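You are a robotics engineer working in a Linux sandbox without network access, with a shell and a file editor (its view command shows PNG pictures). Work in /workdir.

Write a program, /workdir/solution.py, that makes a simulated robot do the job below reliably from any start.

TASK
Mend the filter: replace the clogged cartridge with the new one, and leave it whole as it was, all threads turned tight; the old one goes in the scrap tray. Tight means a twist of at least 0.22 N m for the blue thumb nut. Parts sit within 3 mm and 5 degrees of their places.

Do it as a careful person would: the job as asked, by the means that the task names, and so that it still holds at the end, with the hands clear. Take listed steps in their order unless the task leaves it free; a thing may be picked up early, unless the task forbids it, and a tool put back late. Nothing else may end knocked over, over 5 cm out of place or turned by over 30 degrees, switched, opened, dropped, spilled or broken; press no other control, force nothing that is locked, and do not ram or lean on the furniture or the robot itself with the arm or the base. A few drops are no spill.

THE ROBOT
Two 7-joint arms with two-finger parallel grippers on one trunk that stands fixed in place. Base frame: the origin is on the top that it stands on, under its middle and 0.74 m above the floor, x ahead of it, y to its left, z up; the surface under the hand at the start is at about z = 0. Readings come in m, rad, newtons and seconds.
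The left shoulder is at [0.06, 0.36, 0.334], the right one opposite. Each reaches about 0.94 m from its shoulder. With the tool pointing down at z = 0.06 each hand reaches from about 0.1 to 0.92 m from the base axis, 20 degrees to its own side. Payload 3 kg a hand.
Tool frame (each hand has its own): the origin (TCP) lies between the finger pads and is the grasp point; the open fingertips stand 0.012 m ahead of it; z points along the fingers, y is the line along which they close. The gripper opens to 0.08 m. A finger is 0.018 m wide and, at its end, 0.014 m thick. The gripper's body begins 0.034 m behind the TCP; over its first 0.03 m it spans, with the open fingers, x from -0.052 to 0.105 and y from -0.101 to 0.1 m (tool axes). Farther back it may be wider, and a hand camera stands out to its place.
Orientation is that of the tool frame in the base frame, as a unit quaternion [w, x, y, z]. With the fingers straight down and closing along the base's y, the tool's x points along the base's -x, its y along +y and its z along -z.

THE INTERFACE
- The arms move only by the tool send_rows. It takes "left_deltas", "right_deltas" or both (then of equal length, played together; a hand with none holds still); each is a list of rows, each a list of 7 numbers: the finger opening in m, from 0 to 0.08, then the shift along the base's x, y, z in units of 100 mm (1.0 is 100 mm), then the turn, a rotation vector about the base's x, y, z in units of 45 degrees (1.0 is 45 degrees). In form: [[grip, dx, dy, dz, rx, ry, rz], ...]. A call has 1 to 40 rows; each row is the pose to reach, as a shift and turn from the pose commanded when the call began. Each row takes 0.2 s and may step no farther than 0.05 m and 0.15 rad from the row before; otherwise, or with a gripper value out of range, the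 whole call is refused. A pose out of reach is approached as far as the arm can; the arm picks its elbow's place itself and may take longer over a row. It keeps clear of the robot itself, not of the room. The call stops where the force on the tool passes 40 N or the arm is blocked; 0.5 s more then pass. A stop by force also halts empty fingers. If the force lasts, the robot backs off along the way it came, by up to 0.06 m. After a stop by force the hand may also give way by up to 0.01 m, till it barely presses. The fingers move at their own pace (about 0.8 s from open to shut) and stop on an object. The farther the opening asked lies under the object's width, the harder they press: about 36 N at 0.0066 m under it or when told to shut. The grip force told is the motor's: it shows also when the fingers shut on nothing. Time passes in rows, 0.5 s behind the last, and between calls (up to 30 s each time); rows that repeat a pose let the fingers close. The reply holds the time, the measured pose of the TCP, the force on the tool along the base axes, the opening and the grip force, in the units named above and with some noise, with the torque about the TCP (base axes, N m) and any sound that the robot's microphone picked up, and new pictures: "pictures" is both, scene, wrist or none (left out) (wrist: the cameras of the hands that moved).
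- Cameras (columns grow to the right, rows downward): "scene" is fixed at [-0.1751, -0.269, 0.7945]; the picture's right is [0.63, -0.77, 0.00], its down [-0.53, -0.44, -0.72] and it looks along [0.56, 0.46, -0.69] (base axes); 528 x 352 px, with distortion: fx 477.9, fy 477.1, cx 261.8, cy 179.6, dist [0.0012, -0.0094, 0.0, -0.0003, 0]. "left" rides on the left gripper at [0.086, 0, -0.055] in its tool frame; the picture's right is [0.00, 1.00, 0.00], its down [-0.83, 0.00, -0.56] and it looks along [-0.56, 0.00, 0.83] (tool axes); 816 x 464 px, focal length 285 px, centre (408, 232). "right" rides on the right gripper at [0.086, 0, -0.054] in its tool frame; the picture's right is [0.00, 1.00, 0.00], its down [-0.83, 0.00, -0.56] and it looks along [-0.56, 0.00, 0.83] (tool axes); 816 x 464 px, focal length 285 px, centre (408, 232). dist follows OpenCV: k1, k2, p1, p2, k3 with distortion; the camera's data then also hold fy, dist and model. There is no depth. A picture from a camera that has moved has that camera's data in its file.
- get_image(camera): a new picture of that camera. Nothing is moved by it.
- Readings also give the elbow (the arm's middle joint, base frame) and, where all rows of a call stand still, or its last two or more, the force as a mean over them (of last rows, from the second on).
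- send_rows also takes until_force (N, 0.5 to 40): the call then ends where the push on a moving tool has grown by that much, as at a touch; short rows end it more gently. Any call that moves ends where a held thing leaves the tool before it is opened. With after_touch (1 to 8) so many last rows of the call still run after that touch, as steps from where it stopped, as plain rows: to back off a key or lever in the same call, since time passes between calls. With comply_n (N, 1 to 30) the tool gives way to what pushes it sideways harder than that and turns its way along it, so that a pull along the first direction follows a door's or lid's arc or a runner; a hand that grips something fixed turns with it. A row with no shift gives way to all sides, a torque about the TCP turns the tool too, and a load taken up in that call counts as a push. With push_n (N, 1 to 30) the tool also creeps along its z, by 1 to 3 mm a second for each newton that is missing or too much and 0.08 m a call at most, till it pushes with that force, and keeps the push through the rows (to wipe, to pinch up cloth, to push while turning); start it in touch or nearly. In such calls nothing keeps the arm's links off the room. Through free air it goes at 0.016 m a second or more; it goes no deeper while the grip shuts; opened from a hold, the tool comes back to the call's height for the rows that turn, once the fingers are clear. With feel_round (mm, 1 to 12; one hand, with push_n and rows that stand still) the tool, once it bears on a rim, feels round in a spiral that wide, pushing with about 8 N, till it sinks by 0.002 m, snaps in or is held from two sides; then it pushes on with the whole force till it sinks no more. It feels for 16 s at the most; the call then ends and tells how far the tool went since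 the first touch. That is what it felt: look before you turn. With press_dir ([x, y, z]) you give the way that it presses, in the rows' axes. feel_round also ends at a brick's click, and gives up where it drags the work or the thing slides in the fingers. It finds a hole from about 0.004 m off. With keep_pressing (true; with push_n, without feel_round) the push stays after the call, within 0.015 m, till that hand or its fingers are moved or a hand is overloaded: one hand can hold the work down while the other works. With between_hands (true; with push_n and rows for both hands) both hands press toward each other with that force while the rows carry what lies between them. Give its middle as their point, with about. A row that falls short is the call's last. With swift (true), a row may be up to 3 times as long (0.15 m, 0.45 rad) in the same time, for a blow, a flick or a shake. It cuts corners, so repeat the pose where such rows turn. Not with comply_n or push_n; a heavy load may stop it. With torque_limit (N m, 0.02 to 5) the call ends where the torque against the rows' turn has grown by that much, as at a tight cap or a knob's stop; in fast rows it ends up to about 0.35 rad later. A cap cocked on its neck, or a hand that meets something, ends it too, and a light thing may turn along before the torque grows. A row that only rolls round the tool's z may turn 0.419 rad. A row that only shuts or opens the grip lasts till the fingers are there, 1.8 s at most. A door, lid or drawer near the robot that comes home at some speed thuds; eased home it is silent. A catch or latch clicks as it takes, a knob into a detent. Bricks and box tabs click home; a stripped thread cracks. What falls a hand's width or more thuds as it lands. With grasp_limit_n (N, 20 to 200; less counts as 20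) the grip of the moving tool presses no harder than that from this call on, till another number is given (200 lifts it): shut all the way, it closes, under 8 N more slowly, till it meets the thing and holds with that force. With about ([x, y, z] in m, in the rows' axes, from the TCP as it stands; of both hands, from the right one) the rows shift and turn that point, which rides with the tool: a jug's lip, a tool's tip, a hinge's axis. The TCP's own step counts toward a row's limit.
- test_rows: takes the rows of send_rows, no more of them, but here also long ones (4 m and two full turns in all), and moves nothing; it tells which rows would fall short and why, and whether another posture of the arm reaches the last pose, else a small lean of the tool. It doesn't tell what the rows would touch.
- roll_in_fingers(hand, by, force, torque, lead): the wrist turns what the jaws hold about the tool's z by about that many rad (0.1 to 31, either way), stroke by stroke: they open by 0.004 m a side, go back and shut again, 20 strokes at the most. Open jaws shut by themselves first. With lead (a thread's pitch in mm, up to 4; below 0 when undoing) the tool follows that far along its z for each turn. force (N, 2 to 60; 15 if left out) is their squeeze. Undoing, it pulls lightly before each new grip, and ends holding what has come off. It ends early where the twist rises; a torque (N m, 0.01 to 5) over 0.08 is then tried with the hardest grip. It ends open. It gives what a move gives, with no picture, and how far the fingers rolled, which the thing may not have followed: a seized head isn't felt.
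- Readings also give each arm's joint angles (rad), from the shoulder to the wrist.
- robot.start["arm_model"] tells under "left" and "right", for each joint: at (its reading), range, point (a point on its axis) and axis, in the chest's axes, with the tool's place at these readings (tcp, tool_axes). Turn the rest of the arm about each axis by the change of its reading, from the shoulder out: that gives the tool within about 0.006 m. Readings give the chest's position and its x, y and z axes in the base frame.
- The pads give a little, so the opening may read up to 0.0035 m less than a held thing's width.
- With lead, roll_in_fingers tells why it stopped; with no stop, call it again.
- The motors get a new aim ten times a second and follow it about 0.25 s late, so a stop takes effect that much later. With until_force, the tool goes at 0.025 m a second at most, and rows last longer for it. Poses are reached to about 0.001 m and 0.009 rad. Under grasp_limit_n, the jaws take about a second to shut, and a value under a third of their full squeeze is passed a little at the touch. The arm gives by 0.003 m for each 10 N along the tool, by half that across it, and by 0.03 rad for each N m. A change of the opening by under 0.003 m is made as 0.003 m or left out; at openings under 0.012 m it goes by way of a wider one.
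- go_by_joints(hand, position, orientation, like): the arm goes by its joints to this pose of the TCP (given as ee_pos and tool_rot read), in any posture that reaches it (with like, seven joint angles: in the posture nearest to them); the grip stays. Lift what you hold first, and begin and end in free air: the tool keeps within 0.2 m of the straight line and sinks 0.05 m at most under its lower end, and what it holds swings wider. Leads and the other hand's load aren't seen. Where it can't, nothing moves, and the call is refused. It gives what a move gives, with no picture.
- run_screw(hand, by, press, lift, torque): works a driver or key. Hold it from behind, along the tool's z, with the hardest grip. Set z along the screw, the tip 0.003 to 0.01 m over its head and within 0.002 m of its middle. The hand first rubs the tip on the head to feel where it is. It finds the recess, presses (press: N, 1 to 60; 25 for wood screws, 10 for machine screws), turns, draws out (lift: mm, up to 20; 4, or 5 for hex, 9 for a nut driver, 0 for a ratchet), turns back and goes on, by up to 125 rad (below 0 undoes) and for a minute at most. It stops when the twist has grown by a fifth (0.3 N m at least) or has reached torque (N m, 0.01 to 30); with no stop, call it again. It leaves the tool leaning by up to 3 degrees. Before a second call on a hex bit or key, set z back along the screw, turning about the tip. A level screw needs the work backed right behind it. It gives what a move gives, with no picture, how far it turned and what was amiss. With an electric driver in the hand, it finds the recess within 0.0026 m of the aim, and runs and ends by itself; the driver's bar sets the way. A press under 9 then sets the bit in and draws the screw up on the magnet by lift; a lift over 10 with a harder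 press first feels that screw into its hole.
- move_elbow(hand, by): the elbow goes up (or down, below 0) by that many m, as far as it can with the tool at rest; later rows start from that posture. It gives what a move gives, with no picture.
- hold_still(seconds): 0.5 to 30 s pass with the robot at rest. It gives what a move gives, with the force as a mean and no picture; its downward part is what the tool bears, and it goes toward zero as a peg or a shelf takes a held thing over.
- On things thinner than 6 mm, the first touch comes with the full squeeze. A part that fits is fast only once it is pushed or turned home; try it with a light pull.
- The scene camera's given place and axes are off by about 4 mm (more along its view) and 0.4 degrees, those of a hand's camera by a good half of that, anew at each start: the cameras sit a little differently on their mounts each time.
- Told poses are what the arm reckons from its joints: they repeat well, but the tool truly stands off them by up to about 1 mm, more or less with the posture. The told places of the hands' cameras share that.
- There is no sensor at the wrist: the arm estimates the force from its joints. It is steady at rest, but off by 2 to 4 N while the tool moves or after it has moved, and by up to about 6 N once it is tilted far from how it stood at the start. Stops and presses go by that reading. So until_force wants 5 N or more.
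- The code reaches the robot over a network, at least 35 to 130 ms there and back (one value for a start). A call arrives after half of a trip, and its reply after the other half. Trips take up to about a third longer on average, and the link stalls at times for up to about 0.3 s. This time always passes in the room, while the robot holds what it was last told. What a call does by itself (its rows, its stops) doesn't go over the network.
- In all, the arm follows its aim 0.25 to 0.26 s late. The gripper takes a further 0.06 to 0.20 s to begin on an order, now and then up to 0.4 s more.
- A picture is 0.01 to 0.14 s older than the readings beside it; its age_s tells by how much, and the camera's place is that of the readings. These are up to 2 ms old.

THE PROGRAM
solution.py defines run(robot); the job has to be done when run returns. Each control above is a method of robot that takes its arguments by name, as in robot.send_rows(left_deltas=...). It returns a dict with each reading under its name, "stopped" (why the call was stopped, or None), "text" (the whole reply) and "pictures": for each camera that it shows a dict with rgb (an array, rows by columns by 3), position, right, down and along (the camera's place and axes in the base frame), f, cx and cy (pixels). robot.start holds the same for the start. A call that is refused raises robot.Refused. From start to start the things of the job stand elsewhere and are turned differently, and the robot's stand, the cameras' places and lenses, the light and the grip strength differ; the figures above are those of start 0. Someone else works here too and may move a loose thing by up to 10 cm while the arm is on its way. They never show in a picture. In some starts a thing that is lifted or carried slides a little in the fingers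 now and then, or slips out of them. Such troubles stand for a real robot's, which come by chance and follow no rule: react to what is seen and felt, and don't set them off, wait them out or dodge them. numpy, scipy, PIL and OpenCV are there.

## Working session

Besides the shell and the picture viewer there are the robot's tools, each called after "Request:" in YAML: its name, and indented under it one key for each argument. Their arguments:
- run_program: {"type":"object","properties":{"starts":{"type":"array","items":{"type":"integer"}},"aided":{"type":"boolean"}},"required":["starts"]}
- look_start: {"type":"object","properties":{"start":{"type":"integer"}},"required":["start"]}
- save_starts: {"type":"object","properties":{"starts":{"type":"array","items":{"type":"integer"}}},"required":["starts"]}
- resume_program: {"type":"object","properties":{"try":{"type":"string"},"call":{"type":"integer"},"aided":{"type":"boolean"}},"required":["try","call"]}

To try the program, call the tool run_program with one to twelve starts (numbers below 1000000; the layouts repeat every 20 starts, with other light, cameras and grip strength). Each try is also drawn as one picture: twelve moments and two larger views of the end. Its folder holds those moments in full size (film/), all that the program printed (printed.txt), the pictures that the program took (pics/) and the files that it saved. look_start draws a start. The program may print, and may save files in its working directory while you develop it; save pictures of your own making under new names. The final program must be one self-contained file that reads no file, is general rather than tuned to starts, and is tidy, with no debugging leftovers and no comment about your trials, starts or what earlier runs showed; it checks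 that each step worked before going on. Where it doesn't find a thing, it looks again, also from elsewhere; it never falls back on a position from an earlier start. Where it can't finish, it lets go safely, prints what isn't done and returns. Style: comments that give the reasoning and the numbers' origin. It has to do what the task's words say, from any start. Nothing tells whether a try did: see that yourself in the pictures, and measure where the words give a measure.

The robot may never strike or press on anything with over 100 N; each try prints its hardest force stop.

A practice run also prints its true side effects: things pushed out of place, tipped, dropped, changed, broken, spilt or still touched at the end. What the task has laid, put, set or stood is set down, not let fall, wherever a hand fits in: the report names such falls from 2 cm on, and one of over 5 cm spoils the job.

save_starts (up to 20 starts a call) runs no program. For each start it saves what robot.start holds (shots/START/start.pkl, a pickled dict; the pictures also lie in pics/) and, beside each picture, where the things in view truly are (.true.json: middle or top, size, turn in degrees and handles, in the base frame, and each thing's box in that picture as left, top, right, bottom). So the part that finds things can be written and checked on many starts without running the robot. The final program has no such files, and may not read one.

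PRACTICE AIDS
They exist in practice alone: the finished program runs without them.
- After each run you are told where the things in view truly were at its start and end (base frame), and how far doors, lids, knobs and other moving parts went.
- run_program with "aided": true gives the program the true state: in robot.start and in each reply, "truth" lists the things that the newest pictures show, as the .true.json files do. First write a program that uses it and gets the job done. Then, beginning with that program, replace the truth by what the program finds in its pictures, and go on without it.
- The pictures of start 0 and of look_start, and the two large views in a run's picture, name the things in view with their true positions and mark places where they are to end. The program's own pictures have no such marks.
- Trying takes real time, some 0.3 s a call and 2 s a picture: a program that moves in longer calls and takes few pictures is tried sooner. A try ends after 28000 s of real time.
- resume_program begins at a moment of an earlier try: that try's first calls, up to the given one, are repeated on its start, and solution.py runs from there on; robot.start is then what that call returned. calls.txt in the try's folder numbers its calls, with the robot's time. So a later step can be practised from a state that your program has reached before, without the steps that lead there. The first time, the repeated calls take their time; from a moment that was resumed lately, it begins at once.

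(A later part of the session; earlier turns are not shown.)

Request:
run_program:
  starts: [0,1,2,3,4,5,7,8,9,10,12,16]
  aided: true

```text
start 0: the program ran to its end; ended at 323 s after 232 calls; force stops 0; side effects: none; picture: runs/014_start0/film.png
truly, at the start (base frame, m): filter head middle [0.294, 0.206, 0.092], turned -81.0 degrees; new cartridge middle [0.319, -0.058, 0.048], turned 34.0 degrees; pressure plate middle [0.294, 0.206, 0.143], turned -81.0 degrees; filter dome middle [0.294, 0.206, 0.108], turned -81.0 degrees; blue thumb nut middle [0.294, 0.206, 0.164], turned -81.0 degrees; clogged cartridge middle [0.294, 0.206, 0.098], turned -81.0 degrees; scrap tray top [0.321, 0.455, 0.013], turned 90.0 degrees; scrap tray middle [0.321, 0.455, 0.024], turned -90.0 degrees; filter board middle [0.321, 0.23, 0.005], turned -90.0 degrees; filter leaflet middle [0.59, 0.04, 0.133], turned -90.0 degrees
truly, at the end (base frame, m): filter head middle [0.22, 0.07, 0.092], turned 29.0 degrees; new cartridge middle [0.323, -0.055, 0.048], turned 34.0 degrees; pressure plate middle [0.219, 0.07, 0.143], turned 52.0 degrees; filter dome middle [0.221, 0.07, 0.108], turned 27.0 degrees; blue thumb nut middle [0.22, 0.07, 0.17], turned 37.0 degrees; clogged cartridge middle [0.22, 0.07, 0.098], turned 23.0 degrees; scrap tray top [0.323, 0.459, 0.013], turned 90.0 degrees; filter board middle [0.324, 0.234, 0.005], turned -90.0 degrees; folded orange t-shirt middle [0.301, 0.89, 0.031], turned -89.0 degrees; scrap tray middle [0.323, 0.459, 0.024], turned -90.0 degrees; folded orange t-shirt middle [0.311, 0.894, 0.01], turned -91.0 degrees; black peg middle [0.557, 0.84, 0.008], turned -82.0 degrees; filter leaflet middle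 [0.59, 0.04, 0.133], turned -90.0 degrees; teal peg middle [0.557, 0.905, 0.008], turned -96.0 degrees
#62 Setback: the hand met something on its way.
#66 Setback: the hand met something on its way.
#70 Setback: the hand met something on its way.
#74 Setback: the hand met something on its way.
#78 Setback: the hand met something on its way.
#82 Setback: the hand met something on its way.
#86 Setback: the hand met something on its way.
#90 Setback: the hand met something on its way.
#94 Setback: the hand met something on its way.
#98 Setback: the hand met something on its way.
#102 Setback: the hand met something on its way.
#106 Setback: the hand met something on its way.
#110 Setback: the hand met something on its way.
#114 Setback: the hand met something on its way.
#118 Setback: the hand met something on its way.
#122 Setback: the hand met something on its way.
#126 Setback: the hand met something on its way.
#130 Setback: the hand met something on its way.
#134 Setback: the hand met something on its way.
#138 Setback: the hand met something on its way.
#142 Setback: the hand met something on its way.
#146 Setback: the hand met something on its way.
#150 Setback: the hand met something on its way.
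#154 Setback: the hand met something on its way.
#158 Setback: the hand met something on its way.
#162 Setback: the hand met something on its way.
#166 Setback: the hand met something on its way.
#170 Setback: the hand met something on its way.
#174 Setback: the hand met something on its way.
#178 Setback: the hand met something on its way.
#182 Setback: the hand met something on its way.
#186 Setback: the hand met something on its way.
#190 Setback: the hand met something on its way.
#194 Setback: the hand met something on its way.
#198 Setback: the hand met something on its way.
#202 Setback: the hand met something on its way.
#206 Setback: the hand met something on its way.
#210 Setback: the hand met something on its way.
#214 Setback: the hand met something on its way.
#218 Setback: the hand met something on its way.
#222 Setback: the hand met something on its way.
#226 Setback: the hand met something on its way.
#230 Setback: stopped in row 4 (right hand): the held thing left the tool; the commanded pose is now the measured one.
#232 Not done: fitting the new cartridge, fitting the pressure plate, fitting the dome, fitting the thumb nut, scrapping the clogged cartridge
t=323 real=934 calls=232

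start 1: the program ran to its end; ended at 565 s after 381 calls; force stops 0; side effects: none; picture: runs/014_start1/film.png
truly, at the start (base frame, m): filter head middle [0.399, 0.076, 0.092], turned -120.0 degrees; new cartridge middle [0.354, -0.197, 0.048], turned -169.0 degrees; pressure plate middle [0.399, 0.076, 0.143], turned -120.0 degrees; filter dome middle [0.399, 0.076, 0.108], turned -120.0 degrees; blue thumb nut middle [0.399, 0.076, 0.164], turned -120.0 degrees; clogged cartridge middle [0.399, 0.076, 0.098], turned -120.0 degrees; scrap tray top [0.357, 0.28, 0.013], turned 92.0 degrees; scrap tray middle [0.357, 0.28, 0.024], turned -88.0 degrees; filter leaflet middle [0.64, -0.159, 0.133], turned -88.0 degrees; filter board middle [0.366, 0.055, 0.005], turned -88.0 degrees
truly, at the end (base frame, m): filter head middle [0.4, 0.079, 0.092], turned -120.0 degrees; new cartridge middle [0.399, 0.079, 0.098], turned 168.0 degrees; pressure plate middle [0.4, 0.079, 0.143], turned -107.0 degrees; filter dome middle [0.4, 0.08, 0.107], turned -114.0 degrees; blue thumb nut middle [0.4, 0.079, 0.164], turned -148.0 degrees; clogged cartridge middle [0.354, 0.279, 0.052], turned -119.0 degrees; scrap tray top [0.358, 0.282, 0.013], turned 92.0 degrees; scrap tray middle [0.358, 0.282, 0.024], turned -88.0 degrees; folded orange t-shirt middle [0.351, 0.74, 0.031], turned -89.0 degrees; folded orange t-shirt middle [0.361, 0.744, 0.01], turned -91.0 degrees; filter board middle [0.367, 0.057, 0.005], turned -88.0 degrees; orange t-shirt middle [0.104, 0.784, 0.036], its own corners (two of the hem, then the upper outer ends) [[0.025, 0.78, 0.005], [0.097, 0.788, 0.005], [0.153, 0.686, 0.005], [0.049, 0.861, 0.005]], the middle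 of its top edge [0.188, 0.761, 0.009], 20% lying open; black peg middle [0.607, 0.69, 0.008], turned -82.0 degrees; teal peg middle [0.607, 0.755, 0.008], turned -96.0 degrees; white wash basket middle [0.101, 0.775, 0.04], turned -90.0 degrees; peg tin middle [0.606, 0.85, 0.028], turned 90.0 degrees
#283 Setback: the thumb nut does not draw tight.
#348 Setback: the thumb nut does not draw tight.
#375 The thumb nut is tight, at about 0.78 N m.
#381 The filter is mended, and the clogged cartridge is in the tray.
t=565 real=1006 calls=381

start 2: the program ran to its end; ended at 588 s after 380 calls; force stops 0; side effects: none; picture: runs/014_start2/film.png
truly, at the start (base frame, m): filter head middle [0.333, -0.076, 0.092], turned -103.0 degrees; new cartridge middle [0.354, -0.244, 0.048], turned -145.0 degrees; pressure plate middle [0.333, -0.076, 0.143], turned -103.0 degrees; filter dome middle [0.333, -0.076, 0.108], turned -103.0 degrees; blue thumb nut middle [0.333, -0.076, 0.164], turned -103.0 degrees; clogged cartridge middle [0.333, -0.076, 0.098], turned -103.0 degrees; scrap tray top [0.356, 0.22, 0.013], turned 93.0 degrees; scrap tray middle [0.356, 0.22, 0.024], turned -87.0 degrees; filter board middle [0.367, -0.004, 0.005], turned -87.0 degrees
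truly, at the end (base frame, m): filter head middle [0.335, -0.078, 0.092], turned -103.0 degrees; new cartridge middle [0.336, -0.078, 0.098], turned -144.0 degrees; pressure plate middle [0.336, -0.078, 0.143], turned -107.0 degrees; filter dome middle [0.336, -0.078, 0.107], turned -102.0 degrees; blue thumb nut middle [0.335, -0.078, 0.164], turned -127.0 degrees; clogged cartridge middle [0.354, 0.215, 0.052], turned -103.0 degrees; scrap tray top [0.356, 0.219, 0.013], turned 93.0 degrees; scrap tray middle [0.356, 0.219, 0.024], turned -87.0 degrees; folded orange t-shirt middle [0.351, 0.64, 0.031], turned -89.0 degrees; folded orange t-shirt middle [0.361, 0.644, 0.01], turned -91.0 degrees; filter board middle [0.368, -0.006, 0.005], turned -87.0 degrees; peg tin middle [0.606, 0.75, 0.028], turned 90.0 degrees; teal peg middle [0.607, 0.655, 0.008], turned -96.0 degrees; black peg middle [0.607, 0.59, 0.008], turned -82.0 degrees
#283 Setback: the thumb nut does not draw tight.
#340 Setback: the thumb nut does not draw tight.
#374 The thumb nut is tight, at about 0.49 N m.
#380 The filter is mended, and the clogged cartridge is in the tray.
t=588 real=1024 calls=380

start 3: the program ran to its end; ended at 333 s after 235 calls; force stops 0; side effects: none; picture: runs/014_start3/film.png
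truly, at the start (base frame, m): filter head middle [0.406, 0.194, 0.092], turned -79.0 degrees; new cartridge middle [0.413, -0.06, 0.048], turned -137.0 degrees; pressure plate middle [0.406, 0.194, 0.143], turned -79.0 degrees; filter dome middle [0.406, 0.194, 0.108], turned -79.0 degrees; blue thumb nut middle [0.406, 0.194, 0.164], turned -79.0 degrees; clogged cartridge middle [0.406, 0.194, 0.098], turned -79.0 degrees; scrap tray top [0.368, 0.396, 0.013], turned 87.0 degrees; filter leaflet middle [0.634, -0.134, 0.133], turned -94.0 degrees; scrap tray middle [0.368, 0.396, 0.024], turned -93.0 degrees; filter board middle [0.358, 0.172, 0.005], turned -93.0 degrees
truly, at the end (base frame, m): filter head middle [0.294, 0.164, 0.092], turned 32.0 degrees; new cartridge middle [0.414, -0.058, 0.048], turned -137.0 degrees; pressure plate middle [0.293, 0.164, 0.143], turned 6.0 degrees; filter dome middle [0.294, 0.164, 0.108], turned 33.0 degrees; blue thumb nut middle [0.294, 0.164, 0.171], turned -22.0 degrees; clogged cartridge middle [0.294, 0.163, 0.098], turned 30.0 degrees; scrap tray top [0.369, 0.399, 0.013], turned 87.0 degrees; filter board middle [0.36, 0.174, 0.005], turned -93.0 degrees; scrap tray middle [0.369, 0.399, 0.024], turned -93.0 degrees; folded orange t-shirt middle [0.351, 0.84, 0.031], turned -89.0 degrees; folded orange t-shirt middle [0.361, 0.844, 0.01], turned -91.0 degrees; black peg middle [0.607, 0.79, 0.008], turned -82.0 degrees; teal peg middle [0.607, 0.855, 0.008], turned -96.0 degrees
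#63 Setback: the hand met something on its way.
#67 Setback: the hand met something on its way.
#71 Setback: the hand met something on its way.
#75 Setback: the hand met something on its way.
#79 Setback: the hand met something on its way.
#83 Setback: the hand met something on its way.
#87 Setback: the hand met something on its way.
#91 Setback: the hand met something on its way.
#95 Setback: the hand met something on its way.
#99 Setback: the hand met something on its way.
#103 Setback: the hand met something on its way.
#107 Setback: the hand met something on its way.
#111 Setback: the hand met something on its way.
#115 Setback: the hand met something on its way.
#119 Setback: the hand met something on its way.
#123 Setback: the hand met something on its way.
#127 Setback: the hand met something on its way.
#131 Setback: the hand met something on its way.
#135 Setback: the hand met something on its way.
#139 Setback: the hand met something on its way.
#143 Setback: the hand met something on its way.
#147 Setback: the hand met something on its way.
#151 Setback: the hand met something on its way.
#155 Setback: the hand met something on its way.
#159 Setback: the hand met something on its way.
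#163 Setback: the hand met something on its way.
#167 Setback: the hand met something on its way.
#171 Setback: the hand met something on its way.
#175 Setback: the hand met something on its way.
#179 Setback: the hand met something on its way.
#183 Setback: the hand met something on its way.
#187 Setback: the hand met something on its way.
#191 Setback: the hand met something on its way.
#195 Setback: the hand met something on its way.
#199 Setback: the hand met something on its way.
#203 Setback: the hand met something on its way.
#207 Setback: the hand met something on its way.
#211 Setback: the hand met something on its way.
#215 Setback: the hand met something on its way.
#219 Setback: the hand met something on its way.
#223 Setback: the hand met something on its way.
#227 Setback: the hand met something on its way.
#231 Setback: the hand met something on its way.
#235 The hand could not get clear: stopped in row 3 (right hand): the held thing left the tool; the commanded pose is now the measured one.
#235 Not done: fitting the new cartridge, fitting the pressure plate, fitting the dome, fitting the thumb nut, scrapping the clogged cartridge
t=333 real=953 calls=235

start 4: the program ran to its end; ended at 532 s after 305 calls; force stops 0; side effects: none; picture: runs/014_start4/film.png
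truly, at the start (base frame, m): filter head middle [0.306, 0.066, 0.092], turned -76.0 degrees; new cartridge middle [0.355, -0.173, 0.048], turned 36.0 degrees; pressure plate middle [0.306, 0.066, 0.143], turned -76.0 degrees; filter dome middle [0.306, 0.066, 0.108], turned -76.0 degrees; blue thumb nut middle [0.306, 0.066, 0.164], turned -76.0 degrees; clogged cartridge middle [0.306, 0.066, 0.098], turned -76.0 degrees; scrap tray top [0.357, 0.271, 0.013], turned 90.0 degrees; filter board middle [0.356, 0.046, 0.005], turned -90.0 degrees; filter leaflet middle [0.63, -0.227, 0.133], turned -87.0 degrees; scrap tray middle [0.357, 0.271, 0.024], turned -90.0 degrees; black peg middle [0.607, 0.69, 0.008], turned -82.0 degrees
truly, at the end (base frame, m): filter head middle [0.306, 0.066, 0.092], turned -76.0 degrees; new cartridge middle [0.306, 0.066, 0.098], turned 51.0 degrees; pressure plate middle [0.307, 0.066, 0.143], turned -53.0 degrees; filter dome middle [0.306, 0.067, 0.107], turned -62.0 degrees; blue thumb nut middle [0.306, 0.066, 0.164], turned -113.0 degrees; clogged cartridge middle [0.356, 0.271, 0.052], turned -75.0 degrees; scrap tray top [0.357, 0.271, 0.013], turned 90.0 degrees; scrap tray middle [0.357, 0.271, 0.024], turned -90.0 degrees; folded orange t-shirt middle [0.351, 0.74, 0.031], turned -89.0 degrees; folded orange t-shirt middle [0.361, 0.744, 0.01], turned -91.0 degrees; filter board middle [0.356, 0.046, 0.005], turned -90.0 degrees; black peg middle [0.607, 0.69, 0.008], turned -82.0 degrees; white wash basket middle [0.101, 0.775, 0.04], turned -90.0 degrees; teal peg middle [0.607, 0.755, 0.008], turned -96.0 degrees; peg tin middle [0.606, 0.85, 0.028], turned 90.0 degrees
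#299 The thumb nut is tight, at about 0.52 N m.
#305 The filter is mended, and the clogged cartridge is in the tray.
t=532 real=882 calls=305

start 5: the program ran to its end; ended at 576 s after 389 calls; force stops 1, the hardest at 40 N; side effects: none; picture: runs/014_start5/film.png
truly, at the start (base frame, m): filter head middle [0.373, 0.018, 0.092], turned -142.0 degrees; new cartridge middle [0.436, -0.273, 0.048], turned 25.0 degrees; pressure plate middle [0.373, 0.018, 0.143], turned -142.0 degrees; filter dome middle [0.373, 0.018, 0.108], turned -142.0 degrees; blue thumb nut middle [0.373, 0.018, 0.164], turned -142.0 degrees; clogged cartridge middle [0.373, 0.018, 0.098], turned -142.0 degrees; scrap tray top [0.371, 0.201, 0.013], turned 89.0 degrees; scrap tray middle [0.371, 0.201, 0.024], turned -91.0 degrees; filter leaflet middle [0.634, -0.275, 0.133], turned -92.0 degrees
truly, at the end (base frame, m): filter head middle [0.337, -0.167, 0.092], turned -21.0 degrees; new cartridge middle [0.338, -0.168, 0.098], turned 41.0 degrees; pressure plate middle [0.337, -0.168, 0.143], turned -81.0 degrees; filter dome middle [0.424, -0.037, 0.058], turned -39.0 degrees; blue thumb nut middle [0.34, -0.001, 0.017], turned 9.0 degrees; clogged cartridge middle [0.37, 0.198, 0.052], turned -24.0 degrees; scrap tray top [0.371, 0.201, 0.013], turned 89.0 degrees; folded orange t-shirt middle [0.351, 0.64, 0.031], turned -89.0 degrees; filter board middle [0.366, -0.024, 0.005], turned -91.0 degrees; folded orange t-shirt middle [0.361, 0.644, 0.01], turned -91.0 degrees; scrap tray middle [0.371, 0.201, 0.024], turned -91.0 degrees; filter leaflet middle [0.634, -0.275, 0.133], turned -92.0 degrees; peg tin middle [0.606, 0.75, 0.028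], turned 90.0 degrees; teal peg middle [0.607, 0.655, 0.008], turned -96.0 degrees; black peg middle [0.607, 0.59, 0.008], turned -82.0 degrees
#63 Setback: the hand met something on its way.
#67 Setback: the hand met something on its way.
#71 Setback: the hand met something on its way.
#75 Setback: the hand met something on its way.
#79 Setback: the hand met something on its way.
#83 Setback: the hand met something on its way.
#87 Setback: the hand met something on its way.
#91 Setback: the hand met something on its way.
#95 Setback: the hand met something on its way.
#99 Setback: the hand met something on its way.
#103 Setback: the hand met something on its way.
#107 Setback: the hand met something on its way.
#111 Setback: the hand met something on its way.
#115 Setback: the hand met something on its way.
#119 Setback: the hand met something on its way.
#123 Setback: the hand met something on its way.
#127 Setback: the hand met something on its way.
#131 Setback: the hand met something on its way.
#135 Setback: the hand met something on its way.
#139 Setback: the hand met something on its way.
#143 Setback: the hand met something on its way.
#147 Setback: the hand met something on its way.
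#151 Setback: the hand met something on its way.
#155 Setback: the hand met something on its way.
#159 Setback: the hand met something on its way.
#163 Setback: the hand met something on its way.
#167 Setback: the hand met something on its way.
#168 Setback: stopped in row 3 (right hand): the held thing left the tool; the commanded pose is now the measured one.
#303 Setback: stopped in row 3 (right hand): the held thing left the tool; the commanded pose is now the measured one.
#368 Setback: stopped in row 5 (right hand): the force on the tool passed its limit at 40 N (the readings are from after the stop); the commanded pose is now the measured one.
#389 Not done: fitting the dome, fitting the thumb nut
t=576 real=1110 calls=389

start 7: the program ran to its end; ended at 727 s after 423 calls; force stops 1, the hardest at 40 N; side effects: none; picture: runs/014_start7/film.png
truly, at the start (base frame, m): filter head middle [0.344, 0.009, 0.092], turned -41.0 degrees; new cartridge middle [0.347, -0.294, 0.048], turned 115.0 degrees; pressure plate middle [0.344, 0.009, 0.143], turned -41.0 degrees; filter dome middle [0.344, 0.009, 0.108], turned -41.0 degrees; blue thumb nut middle [0.344, 0.009, 0.164], turned -41.0 degrees; clogged cartridge middle [0.344, 0.009, 0.098], turned -41.0 degrees; scrap tray top [0.371, 0.205, 0.013], turned 90.0 degrees; filter leaflet middle [0.645, -0.205, 0.133], turned -89.0 degrees; scrap tray middle [0.371, 0.205, 0.024], turned -90.0 degrees
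truly, at the end (base frame, m): filter head middle [0.343, 0.006, 0.092], turned -42.0 degrees; new cartridge middle [0.342, 0.006, 0.098], turned 121.0 degrees; pressure plate middle [0.342, 0.006, 0.143], turned -17.0 degrees; filter dome middle [0.343, 0.006, 0.107], turned -33.0 degrees; blue thumb nut middle [0.343, 0.006, 0.164], turned -85.0 degrees; clogged cartridge middle [0.37, 0.204, 0.052], turned -41.0 degrees; scrap tray top [0.371, 0.206, 0.013], turned 90.0 degrees; scrap tray middle [0.371, 0.206, 0.024], turned -90.0 degrees; folded orange t-shirt middle [0.351, 0.64, 0.031], turned -89.0 degrees; folded orange t-shirt middle [0.361, 0.644, 0.01], turned -91.0 degrees; filter board middle [0.371, -0.019, 0.005], turned -90.0 degrees; peg tin middle [0.606, 0.75, 0.028], turned 90.0 degrees; teal peg middle [0.607, 0.655, 0.008], turned -96.0 degrees; black peg middle [0.607, 0.59, 0.008], turned -82.0 degrees
#233 Setback: stopped in row 3 (right hand): the force on the tool passed its limit at 40 N (the readings are from after the stop); the commanded pose is now the measured one.
#335 Setback: the filter has moved, or the thumb nut has turned in the fingers.
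#417 The thumb nut is tight, at about 0.70 N m.
#423 The filter is mended, and the clogged cartridge is in the tray.
t=727 real=1276 calls=423

start 8: the program ran to its end; ended at 595 s after 385 calls; force stops 0; side effects: none; picture: runs/014_start8/film.png
truly, at the start (base frame, m): filter head middle [0.374, 0.021, 0.092], turned -96.0 degrees; new cartridge middle [0.36, -0.195, 0.048], turned 18.0 degrees; pressure plate middle [0.374, 0.021, 0.143], turned -96.0 degrees; filter dome middle [0.374, 0.021, 0.108], turned -96.0 degrees; blue thumb nut middle [0.374, 0.021, 0.164], turned -96.0 degrees; clogged cartridge middle [0.374, 0.021, 0.098], turned -96.0 degrees; scrap tray top [0.353, 0.275, 0.013], turned 93.0 degrees; scrap tray middle [0.353, 0.275, 0.024], turned -87.0 degrees; filter leaflet middle [0.636, -0.18, 0.133], turned -90.0 degrees; filter board middle [0.366, 0.051, 0.005], turned -87.0 degrees
truly, at the end (base frame, m): filter head middle [0.376, 0.021, 0.092], turned -96.0 degrees; new cartridge middle [0.377, 0.021, 0.098], turned -18.0 degrees; pressure plate middle [0.377, 0.021, 0.143], turned -93.0 degrees; filter dome middle [0.377, 0.021, 0.107], turned -94.0 degrees; blue thumb nut middle [0.376, 0.021, 0.164], turned -137.0 degrees; clogged cartridge middle [0.354, 0.273, 0.052], turned -96.0 degrees; scrap tray top [0.354, 0.275, 0.013], turned 93.0 degrees; scrap tray middle [0.354, 0.275, 0.024], turned -87.0 degrees; folded orange t-shirt middle [0.351, 0.74, 0.031], turned -89.0 degrees; folded orange t-shirt middle [0.361, 0.744, 0.01], turned -91.0 degrees; filter board middle [0.368, 0.051, 0.005], turned -87.0 degrees; black peg middle [0.607, 0.69, 0.008], turned -82.0 degrees; teal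 peg middle [0.607, 0.755, 0.008], turned -96.0 degrees; peg tin middle [0.606, 0.85, 0.028], turned 90.0 degrees
#285 Setback: the thumb nut does not draw tight.
#346 Setback: the thumb nut does not draw tight.
#379 The thumb nut is tight, at about 0.57 N m.
#385 The filter is mended, and the clogged cartridge is in the tray.
t=595 real=1068 calls=385

start 9: the program ran to its end; ended at 888 s after 510 calls; force stops 0; side effects: wf clogged was dropped, not set down; picture: runs/014_start9/film.png
truly, at the start (base frame, m): filter head middle [0.32, 0.072, 0.092], turned -78.0 degrees; new cartridge middle [0.39, -0.228, 0.048], turned -117.0 degrees; pressure plate middle [0.32, 0.072, 0.143], turned -78.0 degrees; filter dome middle [0.32, 0.072, 0.108], turned -78.0 degrees; blue thumb nut middle [0.32, 0.072, 0.164], turned -78.0 degrees; clogged cartridge middle [0.32, 0.072, 0.098], turned -78.0 degrees; scrap tray top [0.362, 0.285, 0.013], turned 93.0 degrees; filter leaflet middle [0.636, -0.18, 0.133], turned -90.0 degrees; scrap tray middle [0.362, 0.285, 0.024], turned -87.0 degrees; filter board middle [0.373, 0.06, 0.005], turned -87.0 degrees
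truly, at the end (base frame, m): filter head middle [0.32, 0.073, 0.092], turned -78.0 degrees; filter dome middle [0.321, 0.074, 0.108], turned -64.0 degrees; clogged cartridge middle [0.378, 0.296, 0.034], turned -42.0 degrees; scrap tray top [0.364, 0.287, 0.013], turned 92.0 degrees; scrap tray middle [0.364, 0.287, 0.024], turned -88.0 degrees; folded orange t-shirt middle [0.351, 0.74, 0.031], turned -89.0 degrees; folded orange t-shirt middle [0.361, 0.744, 0.01], turned -91.0 degrees; filter board middle [0.373, 0.061, 0.005], turned -87.0 degrees; orange t-shirt middle [0.104, 0.784, 0.036], its own corners (two of the hem, then the upper outer ends) [[0.025, 0.78, 0.005], [0.097, 0.788, 0.005], [0.153, 0.686, 0.005], [0.049, 0.861, 0.005]], the middle of its top edge [0.188, 0.761, 0.009], 20% lying open; black peg middle [0.607, 0.69, 0.008], turned -82.0 degrees; white wash basket middle [0.101, 0.775, 0.04], turned -90.0 degrees; teal peg middle [0.607, 0.755, 0.008], turned -96.0 degrees; peg tin middle [0.606, 0.85, 0.028], turned 90.0 degrees
#71 Setback: stopped in row 21 (right hand): the held thing left the tool; the commanded pose is now the measured one.
#138 Setback: stopped in row 4 (right hand): the held thing left the tool; the commanded pose is now the measured one.
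#202 Setback: the pressure plate is no longer where it was.
#417 Setback: the clogged cartridge did not come to rest where it should.
#471 Setback: stopped in row 5 (right hand): the held thing left the tool; the commanded pose is now the measured one.
#496 Setback: stopped in row 6 (right hand): the held thing left the tool; the commanded pose is now the measured one.
#509 The thumb nut cannot be found or reached.
#510 Not done: fitting the thumb nut
t=888 real=1214 calls=510

start 10: the program ran to its end; ended at 422 s after 250 calls; force stops 0; side effects: none; picture: runs/014_start10/film.png
truly, at the start (base frame, m): filter head middle [0.326, 0.05, 0.092], turned -92.0 degrees; new cartridge middle [0.341, -0.168, 0.048], turned 109.0 degrees; pressure plate middle [0.326, 0.05, 0.143], turned -92.0 degrees; filter dome middle [0.326, 0.05, 0.108], turned -92.0 degrees; blue thumb nut middle [0.326, 0.05, 0.164], turned -92.0 degrees; clogged cartridge middle [0.326, 0.05, 0.098], turned -92.0 degrees; scrap tray top [0.373, 0.266, 0.013], turned 90.0 degrees; filter leaflet middle [0.633, -0.173, 0.133], turned -92.0 degrees; scrap tray middle [0.373, 0.266, 0.024], turned -90.0 degrees; filter board middle [0.374, 0.041, 0.005], turned -90.0 degrees
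truly, at the end (base frame, m): filter head middle [0.325, 0.049, 0.092], turned -92.0 degrees; new cartridge middle [0.325, 0.049, 0.098], turned 137.0 degrees; pressure plate middle [0.325, 0.05, 0.143], turned -78.0 degrees; filter dome middle [0.325, 0.05, 0.108], turned -80.0 degrees; blue thumb nut middle [0.422, 0.043, 0.017], turned -126.0 degrees; clogged cartridge middle [0.371, 0.265, 0.052], turned -92.0 degrees; scrap tray top [0.373, 0.265, 0.013], turned 90.0 degrees; folded orange t-shirt middle [0.351, 0.74, 0.031], turned -89.0 degrees; filter board middle [0.374, 0.04, 0.005], turned -90.0 degrees; folded orange t-shirt middle [0.361, 0.744, 0.01], turned -91.0 degrees; scrap tray middle [0.373, 0.265, 0.024], turned -90.0 degrees; filter leaflet middle [0.633, -0.173, 0.133], turned -92.0 degrees; orange t-shirt middle [0.104, 0.784, 0.036], its own corners (two of the hem, then the upper outer ends) [[0.025, 0.78, 0.005], [0.097, 0.788, 0.005], [0.153, 0.686, 0.005], [0.049, 0.861, 0.005]], the middle of its top edge [0.188, 0.761, 0.009], 20% lying open; black peg middle [0.607, 0.69, 0.008], turned -82.0 degrees; teal peg middle [0.607, 0.755, 0.008], turned -96.0 degrees; white wash basket middle [0.101, 0.775, 0.04], turned -90.0 degrees
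#234 Setback: the thumb nut is no longer where it was.
#249 The thumb nut cannot be found or reached.
#250 Not done: fitting the thumb nut
t=422 real=670 calls=250

start 12: the program ran to its end; ended at 209 s after 116 calls; force stops 0; side effects: wf plate is still touched; picture: runs/014_start12/film.png
truly, at the start (base frame, m): filter head middle [0.38, -0.084, 0.092], turned -85.0 degrees; new cartridge middle [0.44, -0.275, 0.048], turned 111.0 degrees; pressure plate middle [0.38, -0.084, 0.143], turned -85.0 degrees; filter dome middle [0.38, -0.084, 0.108], turned -85.0 degrees; blue thumb nut middle [0.38, -0.084, 0.164], turned -85.0 degrees; clogged cartridge middle [0.38, -0.084, 0.098], turned -85.0 degrees; scrap tray top [0.359, 0.188, 0.013], turned 93.0 degrees; filter leaflet middle [0.638, -0.297, 0.133], turned -89.0 degrees; scrap tray middle [0.359, 0.188, 0.024], turned -87.0 degrees
truly, at the end (base frame, m): filter head middle [0.379, -0.08, 0.092], turned -84.0 degrees; new cartridge middle [0.44, -0.271, 0.048], turned 111.0 degrees; pressure plate middle [0.278, -0.124, 0.195], turned -66.0 degrees; filter dome middle [0.449, 0.066, 0.058], turned -83.0 degrees; blue thumb nut middle [0.271, 0.01, 0.017], turned -96.0 degrees; clogged cartridge middle [0.38, -0.079, 0.098], turned -84.0 degrees; scrap tray top [0.359, 0.191, 0.013], turned 93.0 degrees; filter board middle [0.37, -0.034, 0.005], turned -87.0 degrees; folded orange t-shirt middle [0.351, 0.64, 0.031], turned -89.0 degrees; folded orange t-shirt middle [0.361, 0.644, 0.01], turned -91.0 degrees; scrap tray middle [0.359, 0.191, 0.024], turned -87.0 degrees; peg tin middle [0.606, 0.75, 0.028], turned 90.0 degrees; white wash basket middle [0.101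, 0.675, 0.04], turned -90.0 degrees; teal peg middle [0.607, 0.655, 0.008], turned -96.0 degrees; filter leaflet middle [0.638, -0.297, 0.133], turned -89.0 degrees; black peg middle [0.607, 0.59, 0.008], turned -82.0 degrees
#116 Setback: there is no room for the pressure plate.
#116 Setback: there is no room for the pressure plate.
#116 Setback: there is no room for the pressure plate.
#116 Setback: there is no room for the pressure plate.
#116 Setback: there is no room for the pressure plate.
#116 Setback: there is no room for the pressure plate.
#116 Setback: there is no room for the pressure plate.
#116 Setback: there is no room for the pressure plate.
#116 Setback: there is no room for the pressure plate.
#116 Setback: there is no room for the pressure plate.
#116 Setback: there is no room for the pressure plate.
#116 Setback: there is no room for the pressure plate.
#116 Setback: there is no room for the pressure plate.
#116 Setback: there is no room for the pressure plate.
#116 Setback: there is no room for the pressure plate.
#116 Setback: there is no room for the pressure plate.
#116 Setback: there is no room for the pressure plate.
#116 Setback: there is no room for the pressure plate.
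#116 Setback: there is no room for the pressure plate.
#116 Setback: there is no room for the pressure plate.
#116 Setback: there is no room for the pressure plate.
#116 Setback: there is no room for the pressure plate.
#116 Setback: there is no room for the pressure plate.
#116 Setback: there is no room for the pressure plate.
#116 Setback: there is no room for the pressure plate.
#116 Setback: there is no room for the pressure plate.
#116 Setback: there is no room for the pressure plate.
#116 Setback: there is no room for the pressure plate.
#116 Setback: there is no room for the pressure plate.
#116 Setback: there is no room for the pressure plate.
#116 Setback: there is no room for the pressure plate.
#116 Setback: there is no room for the pressure plate.
#116 Setback: there is no room for the pressure plate.
#116 Setback: there is no room for the pressure plate.
#116 Setback: there is no room for the pressure plate.
#116 Setback: there is no room for the pressure plate.
#116 Setback: there is no room for the pressure plate.
#116 Setback: there is no room for the pressure plate.
#116 Setback: there is no room for the pressure plate.
#116 Setback: there is no room for the pressure plate.
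#116 The hand could not get clear: there is no room for the pressure plate.
#116 Not done: fitting the new cartridge, fitting the pressure plate, fitting the dome, fitting the thumb nut, scrapping the clogged cartridge
t=209 real=384 calls=116

start 16: the program ran to its end; ended at 201 s after 117 calls; force stops 0; side effects: wf plate is still touched; picture: runs/014_start16/film.png
truly, at the start (base frame, m): filter head middle [0.355, 0.144, 0.092], turned -118.0 degrees; new cartridge middle [0.287, -0.03, 0.048], turned 51.0 degrees; pressure plate middle [0.355, 0.144, 0.143], turned -118.0 degrees; filter dome middle [0.355, 0.144, 0.108], turned -118.0 degrees; blue thumb nut middle [0.355, 0.144, 0.164], turned -118.0 degrees; clogged cartridge middle [0.355, 0.144, 0.098], turned -118.0 degrees; scrap tray top [0.321, 0.405, 0.013], turned 90.0 degrees; scrap tray middle [0.321, 0.405, 0.024], turned -90.0 degrees; filter leaflet middle [0.577, -0.081, 0.133], turned -91.0 degrees; filter board middle [0.321, 0.18, 0.005], turned -90.0 degrees; black peg middle [0.557, 0.79, 0.008], turned -82.0 degrees
truly, at the end (base frame, m): filter head middle [0.355, 0.144, 0.092], turned -118.0 degrees; new cartridge middle [0.287, -0.03, 0.048], turned 51.0 degrees; pressure plate middle [0.238, 0.262, 0.19], turned -68.0 degrees; filter dome middle [0.379, -0.013, 0.058], turned -123.0 degrees; blue thumb nut middle [0.226, 0.142, 0.017], turned -127.0 degrees; clogged cartridge middle [0.356, 0.144, 0.098], turned -118.0 degrees; scrap tray top [0.321, 0.405, 0.013], turned 90.0 degrees; filter board middle [0.321, 0.18, 0.005], turned -90.0 degrees; scrap tray middle [0.321, 0.405, 0.024], turned -90.0 degrees; folded orange t-shirt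 middle [0.301, 0.84, 0.031], turned -89.0 degrees; folded orange t-shirt middle [0.311, 0.844, 0.01], turned -91.0 degrees; black peg middle [0.557, 0.79, 0.008], turned -82.0 degrees; teal peg middle [0.557, 0.855, 0.008], turned -96.0 degrees; peg tin middle [0.556, 0.95, 0.028], turned 90.0 degrees
#116 Setback: the arm fell short.
#117 Setback: there is no room for the pressure plate.
#117 Setback: there is no room for the pressure plate.
#117 Setback: there is no room for the pressure plate.
#117 Setback: there is no room for the pressure plate.
#117 Setback: there is no room for the pressure plate.
#117 Setback: there is no room for the pressure plate.
#117 Setback: there is no room for the pressure plate.
#117 Setback: there is no room for the pressure plate.
#117 Setback: there is no room for the pressure plate.
#117 Setback: there is no room for the pressure plate.
#117 Setback: there is no room for the pressure plate.
#117 Setback: there is no room for the pressure plate.
#117 Setback: there is no room for the pressure plate.
#117 Setback: there is no room for the pressure plate.
#117 Setback: there is no room for the pressure plate.
#117 Setback: there is no room for the pressure plate.
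#117 Setback: there is no room for the pressure plate.
#117 Setback: there is no room for the pressure plate.
#117 Setback: there is no room for the pressure plate.
#117 Setback: there is no room for the pressure plate.
#117 Setback: there is no room for the pressure plate.
#117 Setback: there is no room for the pressure plate.
#117 Setback: there is no room for the pressure plate.
#117 Setback: there is no room for the pressure plate.
#117 Setback: there is no room for the pressure plate.
#117 Setback: there is no room for the pressure plate.
#117 Setback: there is no room for the pressure plate.
#117 Setback: there is no room for the pressure plate.
#117 Setback: there is no room for the pressure plate.
#117 Setback: there is no room for the pressure plate.
#117 Setback: there is no room for the pressure plate.
#117 Setback: there is no room for the pressure plate.
#117 Setback: there is no room for the pressure plate.
#117 Setback: there is no room for the pressure plate.
#117 Setback: there is no room for the pressure plate.
#117 Setback: there is no room for the pressure plate.
#117 Setback: there is no room for the pressure plate.
#117 Setback: there is no room for the pressure plate.
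#117 Setback: there is no room for the pressure plate.
#117 Setback: there is no room for the pressure plate.
#117 The hand could not get clear: there is no room for the pressure plate.
#117 Not done: fitting the new cartridge, fitting the pressure plate, fitting the dome, fitting the thumb nut, scrapping the clogged cartridge
t=201 real=378 calls=117
```

```bash
cd /workdir; cat > dev/lg.sh <<'EOF'
#!/bin/sh
# usage: lg.sh run from to
awk -v a=$2 -v b=$3 '{ if (match($0, /^  #[0-9]+/)) { n = substr($0, 4, RLENGTH-3)+0 } if (n>=a && n<=b) print }' runs/$1/log.txt | sed -e 's/stopped in row/row/; s/ (right hand)//; s/^ *//; s/, /,/g' | cut -c1-${4:-210}
EOF
chmod +x dev/lg.sh; dev/lg.sh 014_start0 24 67 260
```

```text
#24 t=48/57 r go<travel<look_at<reach_nut p=[293.6,207.0,215.3] F=[2.7,-2.2,1.6] Tz=-0.16 w=0.0799 q4=1.95 q7=1.55
#25 shot 10 look_at<reach_nut<unscrew<take_off
fit find_flat<find_head<reach_nut q=0.52 x=[294.0,207.3,156.5] [] d=[0.1,-0.2,1.9]
best on_rod<reach_nut<unscrew q=0.69 x=[294.1,207.2,164.5] [0.0,-0.0,1.0] d=[0.1,-0.1,0.5]
#26 t=48/59 r roll<reach_nut<unscrew<take_off p=[294.1,207.4,215.4] F=[0.4,-1.8,1.0] Tz=-0.11 w=0.0799 q4=1.95 q7=1.79
#27 t=49/60 r go<reach_nut<unscrew<take_off p=[294.4,207.5,215.5] F=[0.5,-1.8,1.1] Tz=-0.11 w=0.0799 q4=1.95 q7=1.78
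#28 t=50/61 r jaws<reach_nut<unscrew<take_off p=[294.4,207.5,215.4] F=[0.5,-1.9,1.1] Tz=-0.12 w=0.05 q4=1.95 q7=1.78
#29 t=53/62 r go<lower<reach_nut<unscrew p=[294.1,207.3,170.2] F=[1.4,-0.6,1.6] Tz=-0.01 w=0.05 q4=1.97 q7=1.78
#30 shot 11 reach_nut<unscrew<take_off
fit track<reach_nut<unscrew q=0.54 x=[294.5,207.0,164.2] [0.0,-0.0,1.0] d=[0.5,-0.3,-0.3]
#31 t=54/66 r jaws<unscrew<take_off p=[293.8,206.9,170.3] F=[1.7,-1.0,2.2] Tz=-0.04 w=0.0352 q4=1.97 q7=1.78
#32 t=57/80 r roll<unscrew<take_off p=[294.4,207.3,171.2] F=[1.7,-1.9,2.2] Tz=-0.19 w=0.0352 q4=1.94 q7=-3.09
#33 t=58/82 r jaws<unscrew<take_off p=[294.4,207.4,171.2] F=[1.3,-1.9,2.9] Tz=-0.16 w=0.0462 q4=1.94 q7=-3.08
#34 t=62/84 r roll<unscrew<take_off p=[294.5,207.0,171.9] F=[0.7,-0.8,0.9] Tz=-0.1 w=0.0462 q4=1.97 q7=1.81
#35 t=63/87 r jaws<unscrew<take_off p=[294.0,206.9,171.9] F=[-0.4,-2.0,1.5] Tz=-0.02 w=0.0337 q4=1.97 q7=1.79
#36 t=66/101 r roll<unscrew<take_off p=[294.4,206.9,172.7] F=[2.7,-5.7,2.5] Tz=-0.11 w=0.0329 q4=1.95 q7=-3.10 || nut=[0.294,0.206,0.166] tilt 0 yaw 152.0
#37 t=67/105 r jaws<unscrew<take_off p=[294.3,207.0,172.7] F=[1.8,-1.5,1.9] Tz=-0.13 w=0.0459 q4=1.95 q7=-3.10
#38 t=70/107 r roll<unscrew<take_off p=[294.0,207.1,172.6] F=[0.7,-1.9,2.2] Tz=-0.17 w=0.0459 q4=1.97 q7=1.80
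#39 t=72/111 r jaws<unscrew<take_off p=[293.9,207.2,172.7] F=[0.5,-2.9,2.4] Tz=-0.18 w=0.0348 q4=1.97 q7=1.80
#40 t=75/123 r roll<unscrew<take_off p=[294.5,207.4,173.7] F=[2.4,2.1,1.2] Tz=-0.17 w=0.0348 q4=1.94 q7=-3.09
#41 t=76/126 r jaws<unscrew<take_off p=[294.2,207.2,173.5] F=[1.2,-0.8,0.7] Tz=-0.14 w=0.0459 q4=1.94 q7=-3.09
#42 t=79/128 r roll<unscrew<take_off p=[294.1,206.9,173.5] F=[1.7,-0.7,1.5] Tz=-0.11 w=0.0459 q4=1.97 q7=1.80
#43 t=81/132 r jaws<unscrew<take_off p=[294.2,206.8,173.4] F=[1.6,-1.1,2.2] Tz=0.01 w=0.0352 q4=1.97 q7=1.79
#44 t=84/143 r roll<unscrew<take_off p=[294.4,207.4,174.4] F=[2.6,-2.7,1.8] Tz=-0.12 w=0.0352 q4=1.95 q7=-3.10 || nut=[0.294,0.207,0.168] tilt 0 yaw 33.0
#45 t=85/145 r jaws<unscrew<take_off p=[294.3,207.5,174.4] F=[2.0,-2.0,2.9] Tz=-0.17 w=0.0459 q4=1.95 q7=-3.10
#46 t=88/147 r roll<unscrew<take_off p=[293.7,207.5,174.5] F=[2.6,-2.0,2.2] Tz=-0.08 w=0.0459 q4=1.97 q7=1.79
#47 t=90/151 r jaws<unscrew<take_off p=[293.6,207.3,174.4] F=[1.7,-1.8,2.2] Tz=-0.11 w=0.0329 q4=1.97 q7=1.79
#48 t=93/166 r roll<unscrew<take_off p=[294.6,207.8,175.4] F=[3.5,-0.1,1.0] Tz=-0.12 w=0.0329 q4=1.94 q7=-3.10
#49 t=94/167 r jaws<unscrew<take_off p=[293.8,207.3,175.4] F=[0.8,-0.9,2.9] Tz=-0.22 w=0.0459 q4=1.95 q7=-3.10
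#50 t=97/170 r roll<unscrew<take_off p=[294.1,207.4,175.3] F=[2.2,-2.2,1.8] Tz=-0.08 w=0.0459 q4=1.97 q7=1.80
#51 t=98/174 r jaws<unscrew<take_off p=[293.9,207.4,175.4] F=[1.2,-1.6,2.4] Tz=0.01 w=0.0348 q4=1.97 q7=1.79
#52 t=102/187 r roll<unscrew<take_off p=[294.7,207.4,176.4] F=[1.2,-2.3,1.8] Tz=-0.14 w=0.0348 q4=1.94 q7=-3.10 || nut=[0.294,0.207,0.17] tilt 0 yaw -86.0
#53 t=102/190 r go<rise<unscrew<take_off p=[294.7,207.3,176.4] F=[1.6,0.4,-3.4] Tz=-0.18 w=0.0348 q4=1.94 q7=-3.10
#54 t=104/197 r go<rise<lift<unscrew p=[294.0,207.3,183.1] F=[1.4,-1.4,-18.9] Tz=-0.34 w=0.0326 q4=1.94 q7=-3.10 || head=[0.294,0.206,0.093] tilt 0 yaw -78.0 plate=[0.294,0.206,0.145] tilt 0 yaw -78.0 nut=[0.294,0.206,0.172] tilt 0 yaw -72.0 old=[0.294,0.206,0
#55 t=105/199 r go<rise<lift<unscrew p=[294.1,206.7,203.5] F=[2.9,0.9,-17.5] Tz=-0.19 w=0.0326 q4=1.93 q7=-3.12 || head=[0.294,0.206,0.114] tilt 0 yaw -78.0 plate=[0.294,0.206,0.165] tilt 0 yaw -78.0 dome=[0.294,0.206,0.13] tilt 0 yaw -78.0 nut=[0.294,0.206,0.
#56 t=110/215 r go<travel<set_down<take_off p=[259.5,139.3,202.1] F=[1.4,-3.8,-19.6] Tz=-0.1 w=0.0326 q4=2.24 q7=-1.22 || head=[0.258,0.139,0.112] tilt 1 yaw 160.0 plate=[0.258,0.139,0.164] tilt 1 yaw 160.0 dome=[0.258,0.139,0.128] tilt 1 yaw 160.0 nut=[0.259,
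#57 t=114/230 r go<travel<set_down<take_off p=[225.3,75.3,202.9] F=[1.6,-0.7,-18.3] Tz=-0.16 w=0.0326 q4=2.49 q7=0.64 || head=[0.226,0.076,0.113] tilt 0 yaw 45.0 plate=[0.225,0.076,0.164] tilt 0 yaw 45.0 dome=[0.226,0.076,0.129] tilt 0 yaw 45.0 nut=[0.226,0.07
#58 shot 12 check_hold<set_down<take_off
best check_hold<set_down<take_off q=0.43 x=[-4.9,0.2,13.7] [0.043,0.0,-0.999] d=[-4.9,0.2,7.9]
#59 t=115/236 r go<rise<travel<set_down p=[225.0,75.1,212.1] F=[0.6,-2.9,-16.9] Tz=-0.18 w=0.0326 q4=2.48 q7=0.64 || head=[0.226,0.076,0.122] tilt 0 yaw 45.0 plate=[0.225,0.076,0.174] tilt 0 yaw 45.0 dome=[0.225,0.076,0.138] tilt 0 yaw 45.0 nut=[0.226,0.075,0.
#60 t=116/239 r go<travel<set_down<take_off p=[220.7,73.0,211.5] F=[1.9,-1.3,-17.7] Tz=-0.12 w=0.0326 q4=2.47 q7=0.62 || head=[0.219,0.072,0.122] tilt 2 yaw 45.0 plate=[0.22,0.073,0.173] tilt 2 yaw 45.0 dome=[0.219,0.073,0.138] tilt 2 yaw 45.0 nut=[0.221,0.073
#61 shot 13 check_hold<set_down<take_off
best check_hold<set_down<take_off q=0.47 x=[-4.5,0.5,12.9] [0.037,0.0,-0.999] d=[0.4,0.2,-0.7]
#62 t=118/248 r go<lower<set_down<take_off p=[220.7,72.9,183.8] F=[0.8,-1.4,-17.8] Tz=-0.21 w=0.0326 q4=2.49 q7=0.65 row 8: the force on the tool changed by as much as was asked || head=[0.219,0.072,0.094] tilt 2 yaw 45.0 plate=[0.22,0.073,0.145] tilt 2 yaw 45
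PRINT Setback: the hand met something on its way.
#63 t=119/252 r go<rise<set_down<take_stock p=[221.4,72.5,210.1] F=[0.2,-1.6,-20.0] Tz=-0.23 w=0.0326 q4=2.47 q7=0.62 || head=[0.22,0.071,0.12] tilt 1 yaw 45.0 plate=[0.221,0.072,0.172] tilt 1 yaw 45.0 dome=[0.22,0.072,0.136] tilt 1 yaw 45.0 nut=[0.222,0.073,0
#64 t=121/257 r go<travel<set_down<take_stock p=[221.6,72.7,210.0] F=[0.1,-1.6,-20.0] Tz=-0.23 w=0.0326 q4=2.47 q7=0.62
#65 shot 14 check_hold<set_down<take_stock
best check_hold<set_down<take_stock q=0.61 x=[-2.0,0.9,11.2] [0.007,0.0,-0.999] d=[2.7,0.6,-2.1]
#66 t=123/266 r go<lower<set_down<take_stock p=[221.6,72.2,183.4] F=[1.1,-1.5,-17.1] Tz=-0.25 w=0.0326 q4=2.49 q7=0.65 row 7: the force on the tool changed by as much as was asked || head=[0.221,0.071,0.093] tilt 1 yaw 45.0 plate=[0.221,0.072,0.145] tilt 1 yaw
PRINT Setback: the hand met something on its way.
#67 t=124/270 r go<rise<set_down<take_stock p=[221.6,72.7,208.7] F=[1.2,-1.8,-18.7] Tz=-0.27 w=0.0326 q4=2.48 q7=0.62 || head=[0.221,0.071,0.119] tilt 1 yaw 45.0 plate=[0.221,0.072,0.17] tilt 1 yaw 45.0 dome=[0.221,0.072,0.135] tilt 1 yaw 45.0 nut=[0.222,0.073
```

```bash
cd /workdir; for s in 3 5 4 1; do echo == $s; dev/lg.sh 014_start$s 30 75 200 | grep -E "rise<unscrew|lift<|on_rod|settle"; done
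```

```text
== 3
#57 t=112/221 r go<rise<unscrew<take_off p=[405.7,194.9,177.6] F=[2.6,2.9,-4.3] Tz=-0.16 w=0.0346 q4=1.77 q7=-3.08
#58 t=113/224 r go<rise<lift<unscrew p=[404.4,194.7,182.8] F=[-0.9,0.6,-19.1] Tz=-0.17 w=0.0346 q4=1.77 q7=-3.08 || head=[0.404,0.194,0.096] tilt 0 yaw -78.0 plate=[0.404,0.194,0.148] tilt 0 yaw -78.0
#59 t=114/227 r go<rise<lift<unscrew p=[405.0,194.7,203.0] F=[-0.8,-0.5,-20.2] Tz=-0.03 w=0.0346 q4=1.76 q7=-3.09 || head=[0.405,0.194,0.116] tilt 0 yaw -77.0 plate=[0.405,0.194,0.167] tilt 0 yaw -77.
== 5
#30 t=53/64 r go<settle<reach_nut<unscrew p=[373.8,17.0,170.2] F=[1.8,0.3,1.6] Tz=0.28 w=0.05 q4=2.42 q7=1.83
#54 t=102/190 r go<rise<unscrew<take_off p=[372.9,16.7,176.9] F=[-1.5,3.0,-4.7] Tz=0.14 w=0.0349 q4=2.42 q7=-3.39
#55 t=104/195 r go<rise<lift<unscrew p=[373.4,17.1,190.5] F=[2.3,2.9,-22.0] Tz=0.13 w=0.0332 q4=2.42 q7=-3.40 || head=[0.374,0.018,0.099] tilt 0 yaw -134.0 plate=[0.374,0.018,0.151] tilt 0 yaw -134.0 
#56 t=104/198 r go<rise<lift<unscrew p=[373.6,16.9,202.4] F=[1.4,-0.1,-20.6] Tz=-0.07 w=0.0328 q4=2.41 q7=-3.42 || head=[0.374,0.017,0.111] tilt 0 yaw -129.0 plate=[0.374,0.018,0.162] tilt 0 yaw -129.
== 4
#53 t=102/198 r go<rise<unscrew<take_off p=[306.0,65.8,176.7] F=[1.0,2.2,-7.6] Tz=-0.04 w=0.0329 q4=2.42 q7=-3.41 head pan,tilt: [-0.024,1.108]
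#54 t=103/201 r go<rise<unscrew<take_off p=[306.0,65.8,176.7] F=[-0.7,-0.4,-0.4] Tz=-0.03 w=0.0329 q4=2.42 q7=-3.41 head pan,tilt: [-0.024,1.108]
#59 t=113/224 r go<rise<unscrew<take_off p=[305.6,65.3,177.8] F=[0.4,-1.9,-5.6] Tz=-0.18 w=0.0348 q4=2.42 q7=-3.42 head pan,tilt: [-0.024,1.108]
#60 t=114/227 r go<rise<unscrew<take_off p=[305.6,65.3,177.8] F=[-1.1,-4.6,1.5] Tz=-0.2 w=0.0348 q4=2.42 q7=-3.42 head pan,tilt: [-0.024,1.108]
#65 t=124/251 r go<rise<unscrew<take_off p=[306.1,65.9,181.8] F=[2.1,-0.7,0.3] Tz=-0.2 w=0.0349 q4=2.41 q7=-3.40 head pan,tilt: [-0.024,1.108] || nut=[0.306,0.066,0.176] tilt 0 yaw 160.0
#66 t=126/253 r go<rise<lift<unscrew p=[305.9,65.7,192.0] F=[1.0,-0.3,0.4] Tz=-0.34 w=0.0349 q4=2.41 q7=-3.42 head pan,tilt: [-0.024,1.108] || nut=[0.306,0.066,0.186] tilt 0 yaw 160.0
#67 t=126/254 r go<rise<lift<unscrew p=[306.0,66.4,202.8] F=[0.3,-0.4,0.2] Tz=-0.28 w=0.0349 q4=2.40 q7=-3.43 head pan,tilt: [-0.024,1.108] || nut=[0.306,0.067,0.196] tilt 0 yaw 160.0
== 1
#30 t=52/69 r go<settle<reach_nut<unscrew p=[399.9,77.4,170.2] F=[1.2,-0.3,1.5] Tz=0.06 w=0.0499 q4=2.20 q7=1.75
#31 t=53/70 r go<settle<reach_nut<unscrew p=[398.8,76.8,170.3] F=[-0.2,-1.9,0.4] Tz=-0.05 w=0.0499 q4=2.20 q7=1.74
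#59 t=110/218 r go<rise<unscrew<take_off p=[399.2,76.9,177.1] F=[3.4,0.8,-8.4] Tz=0.04 w=0.033 q4=2.20 q7=-3.31
#60 t=111/220 r go<rise<unscrew<take_off p=[399.2,76.9,177.1] F=[1.5,-1.6,-2.0] Tz=0.04 w=0.033 q4=2.20 q7=-3.31
#65 t=120/241 r go<rise<unscrew<take_off p=[398.9,77.4,181.1] F=[-0.6,-1.8,-1.3] Tz=0.04 w=0.0349 q4=2.20 q7=-3.31 || nut=[0.399,0.077,0.175] tilt 0 yaw 120.0
#66 t=122/243 r go<rise<lift<unscrew p=[398.4,77.0,191.2] F=[0.4,-1.0,-1.4] Tz=0.19 w=0.0349 q4=2.20 q7=-3.32 || nut=[0.398,0.077,0.185] tilt 0 yaw 120.0
#67 t=122/245 r go<rise<lift<unscrew p=[398.9,76.7,202.9] F=[0.0,0.7,1.0] Tz=0.13 w=0.0349 q4=2.19 q7=-3.33 || nut=[0.399,0.076,0.197] tilt 0 yaw 120.0
```

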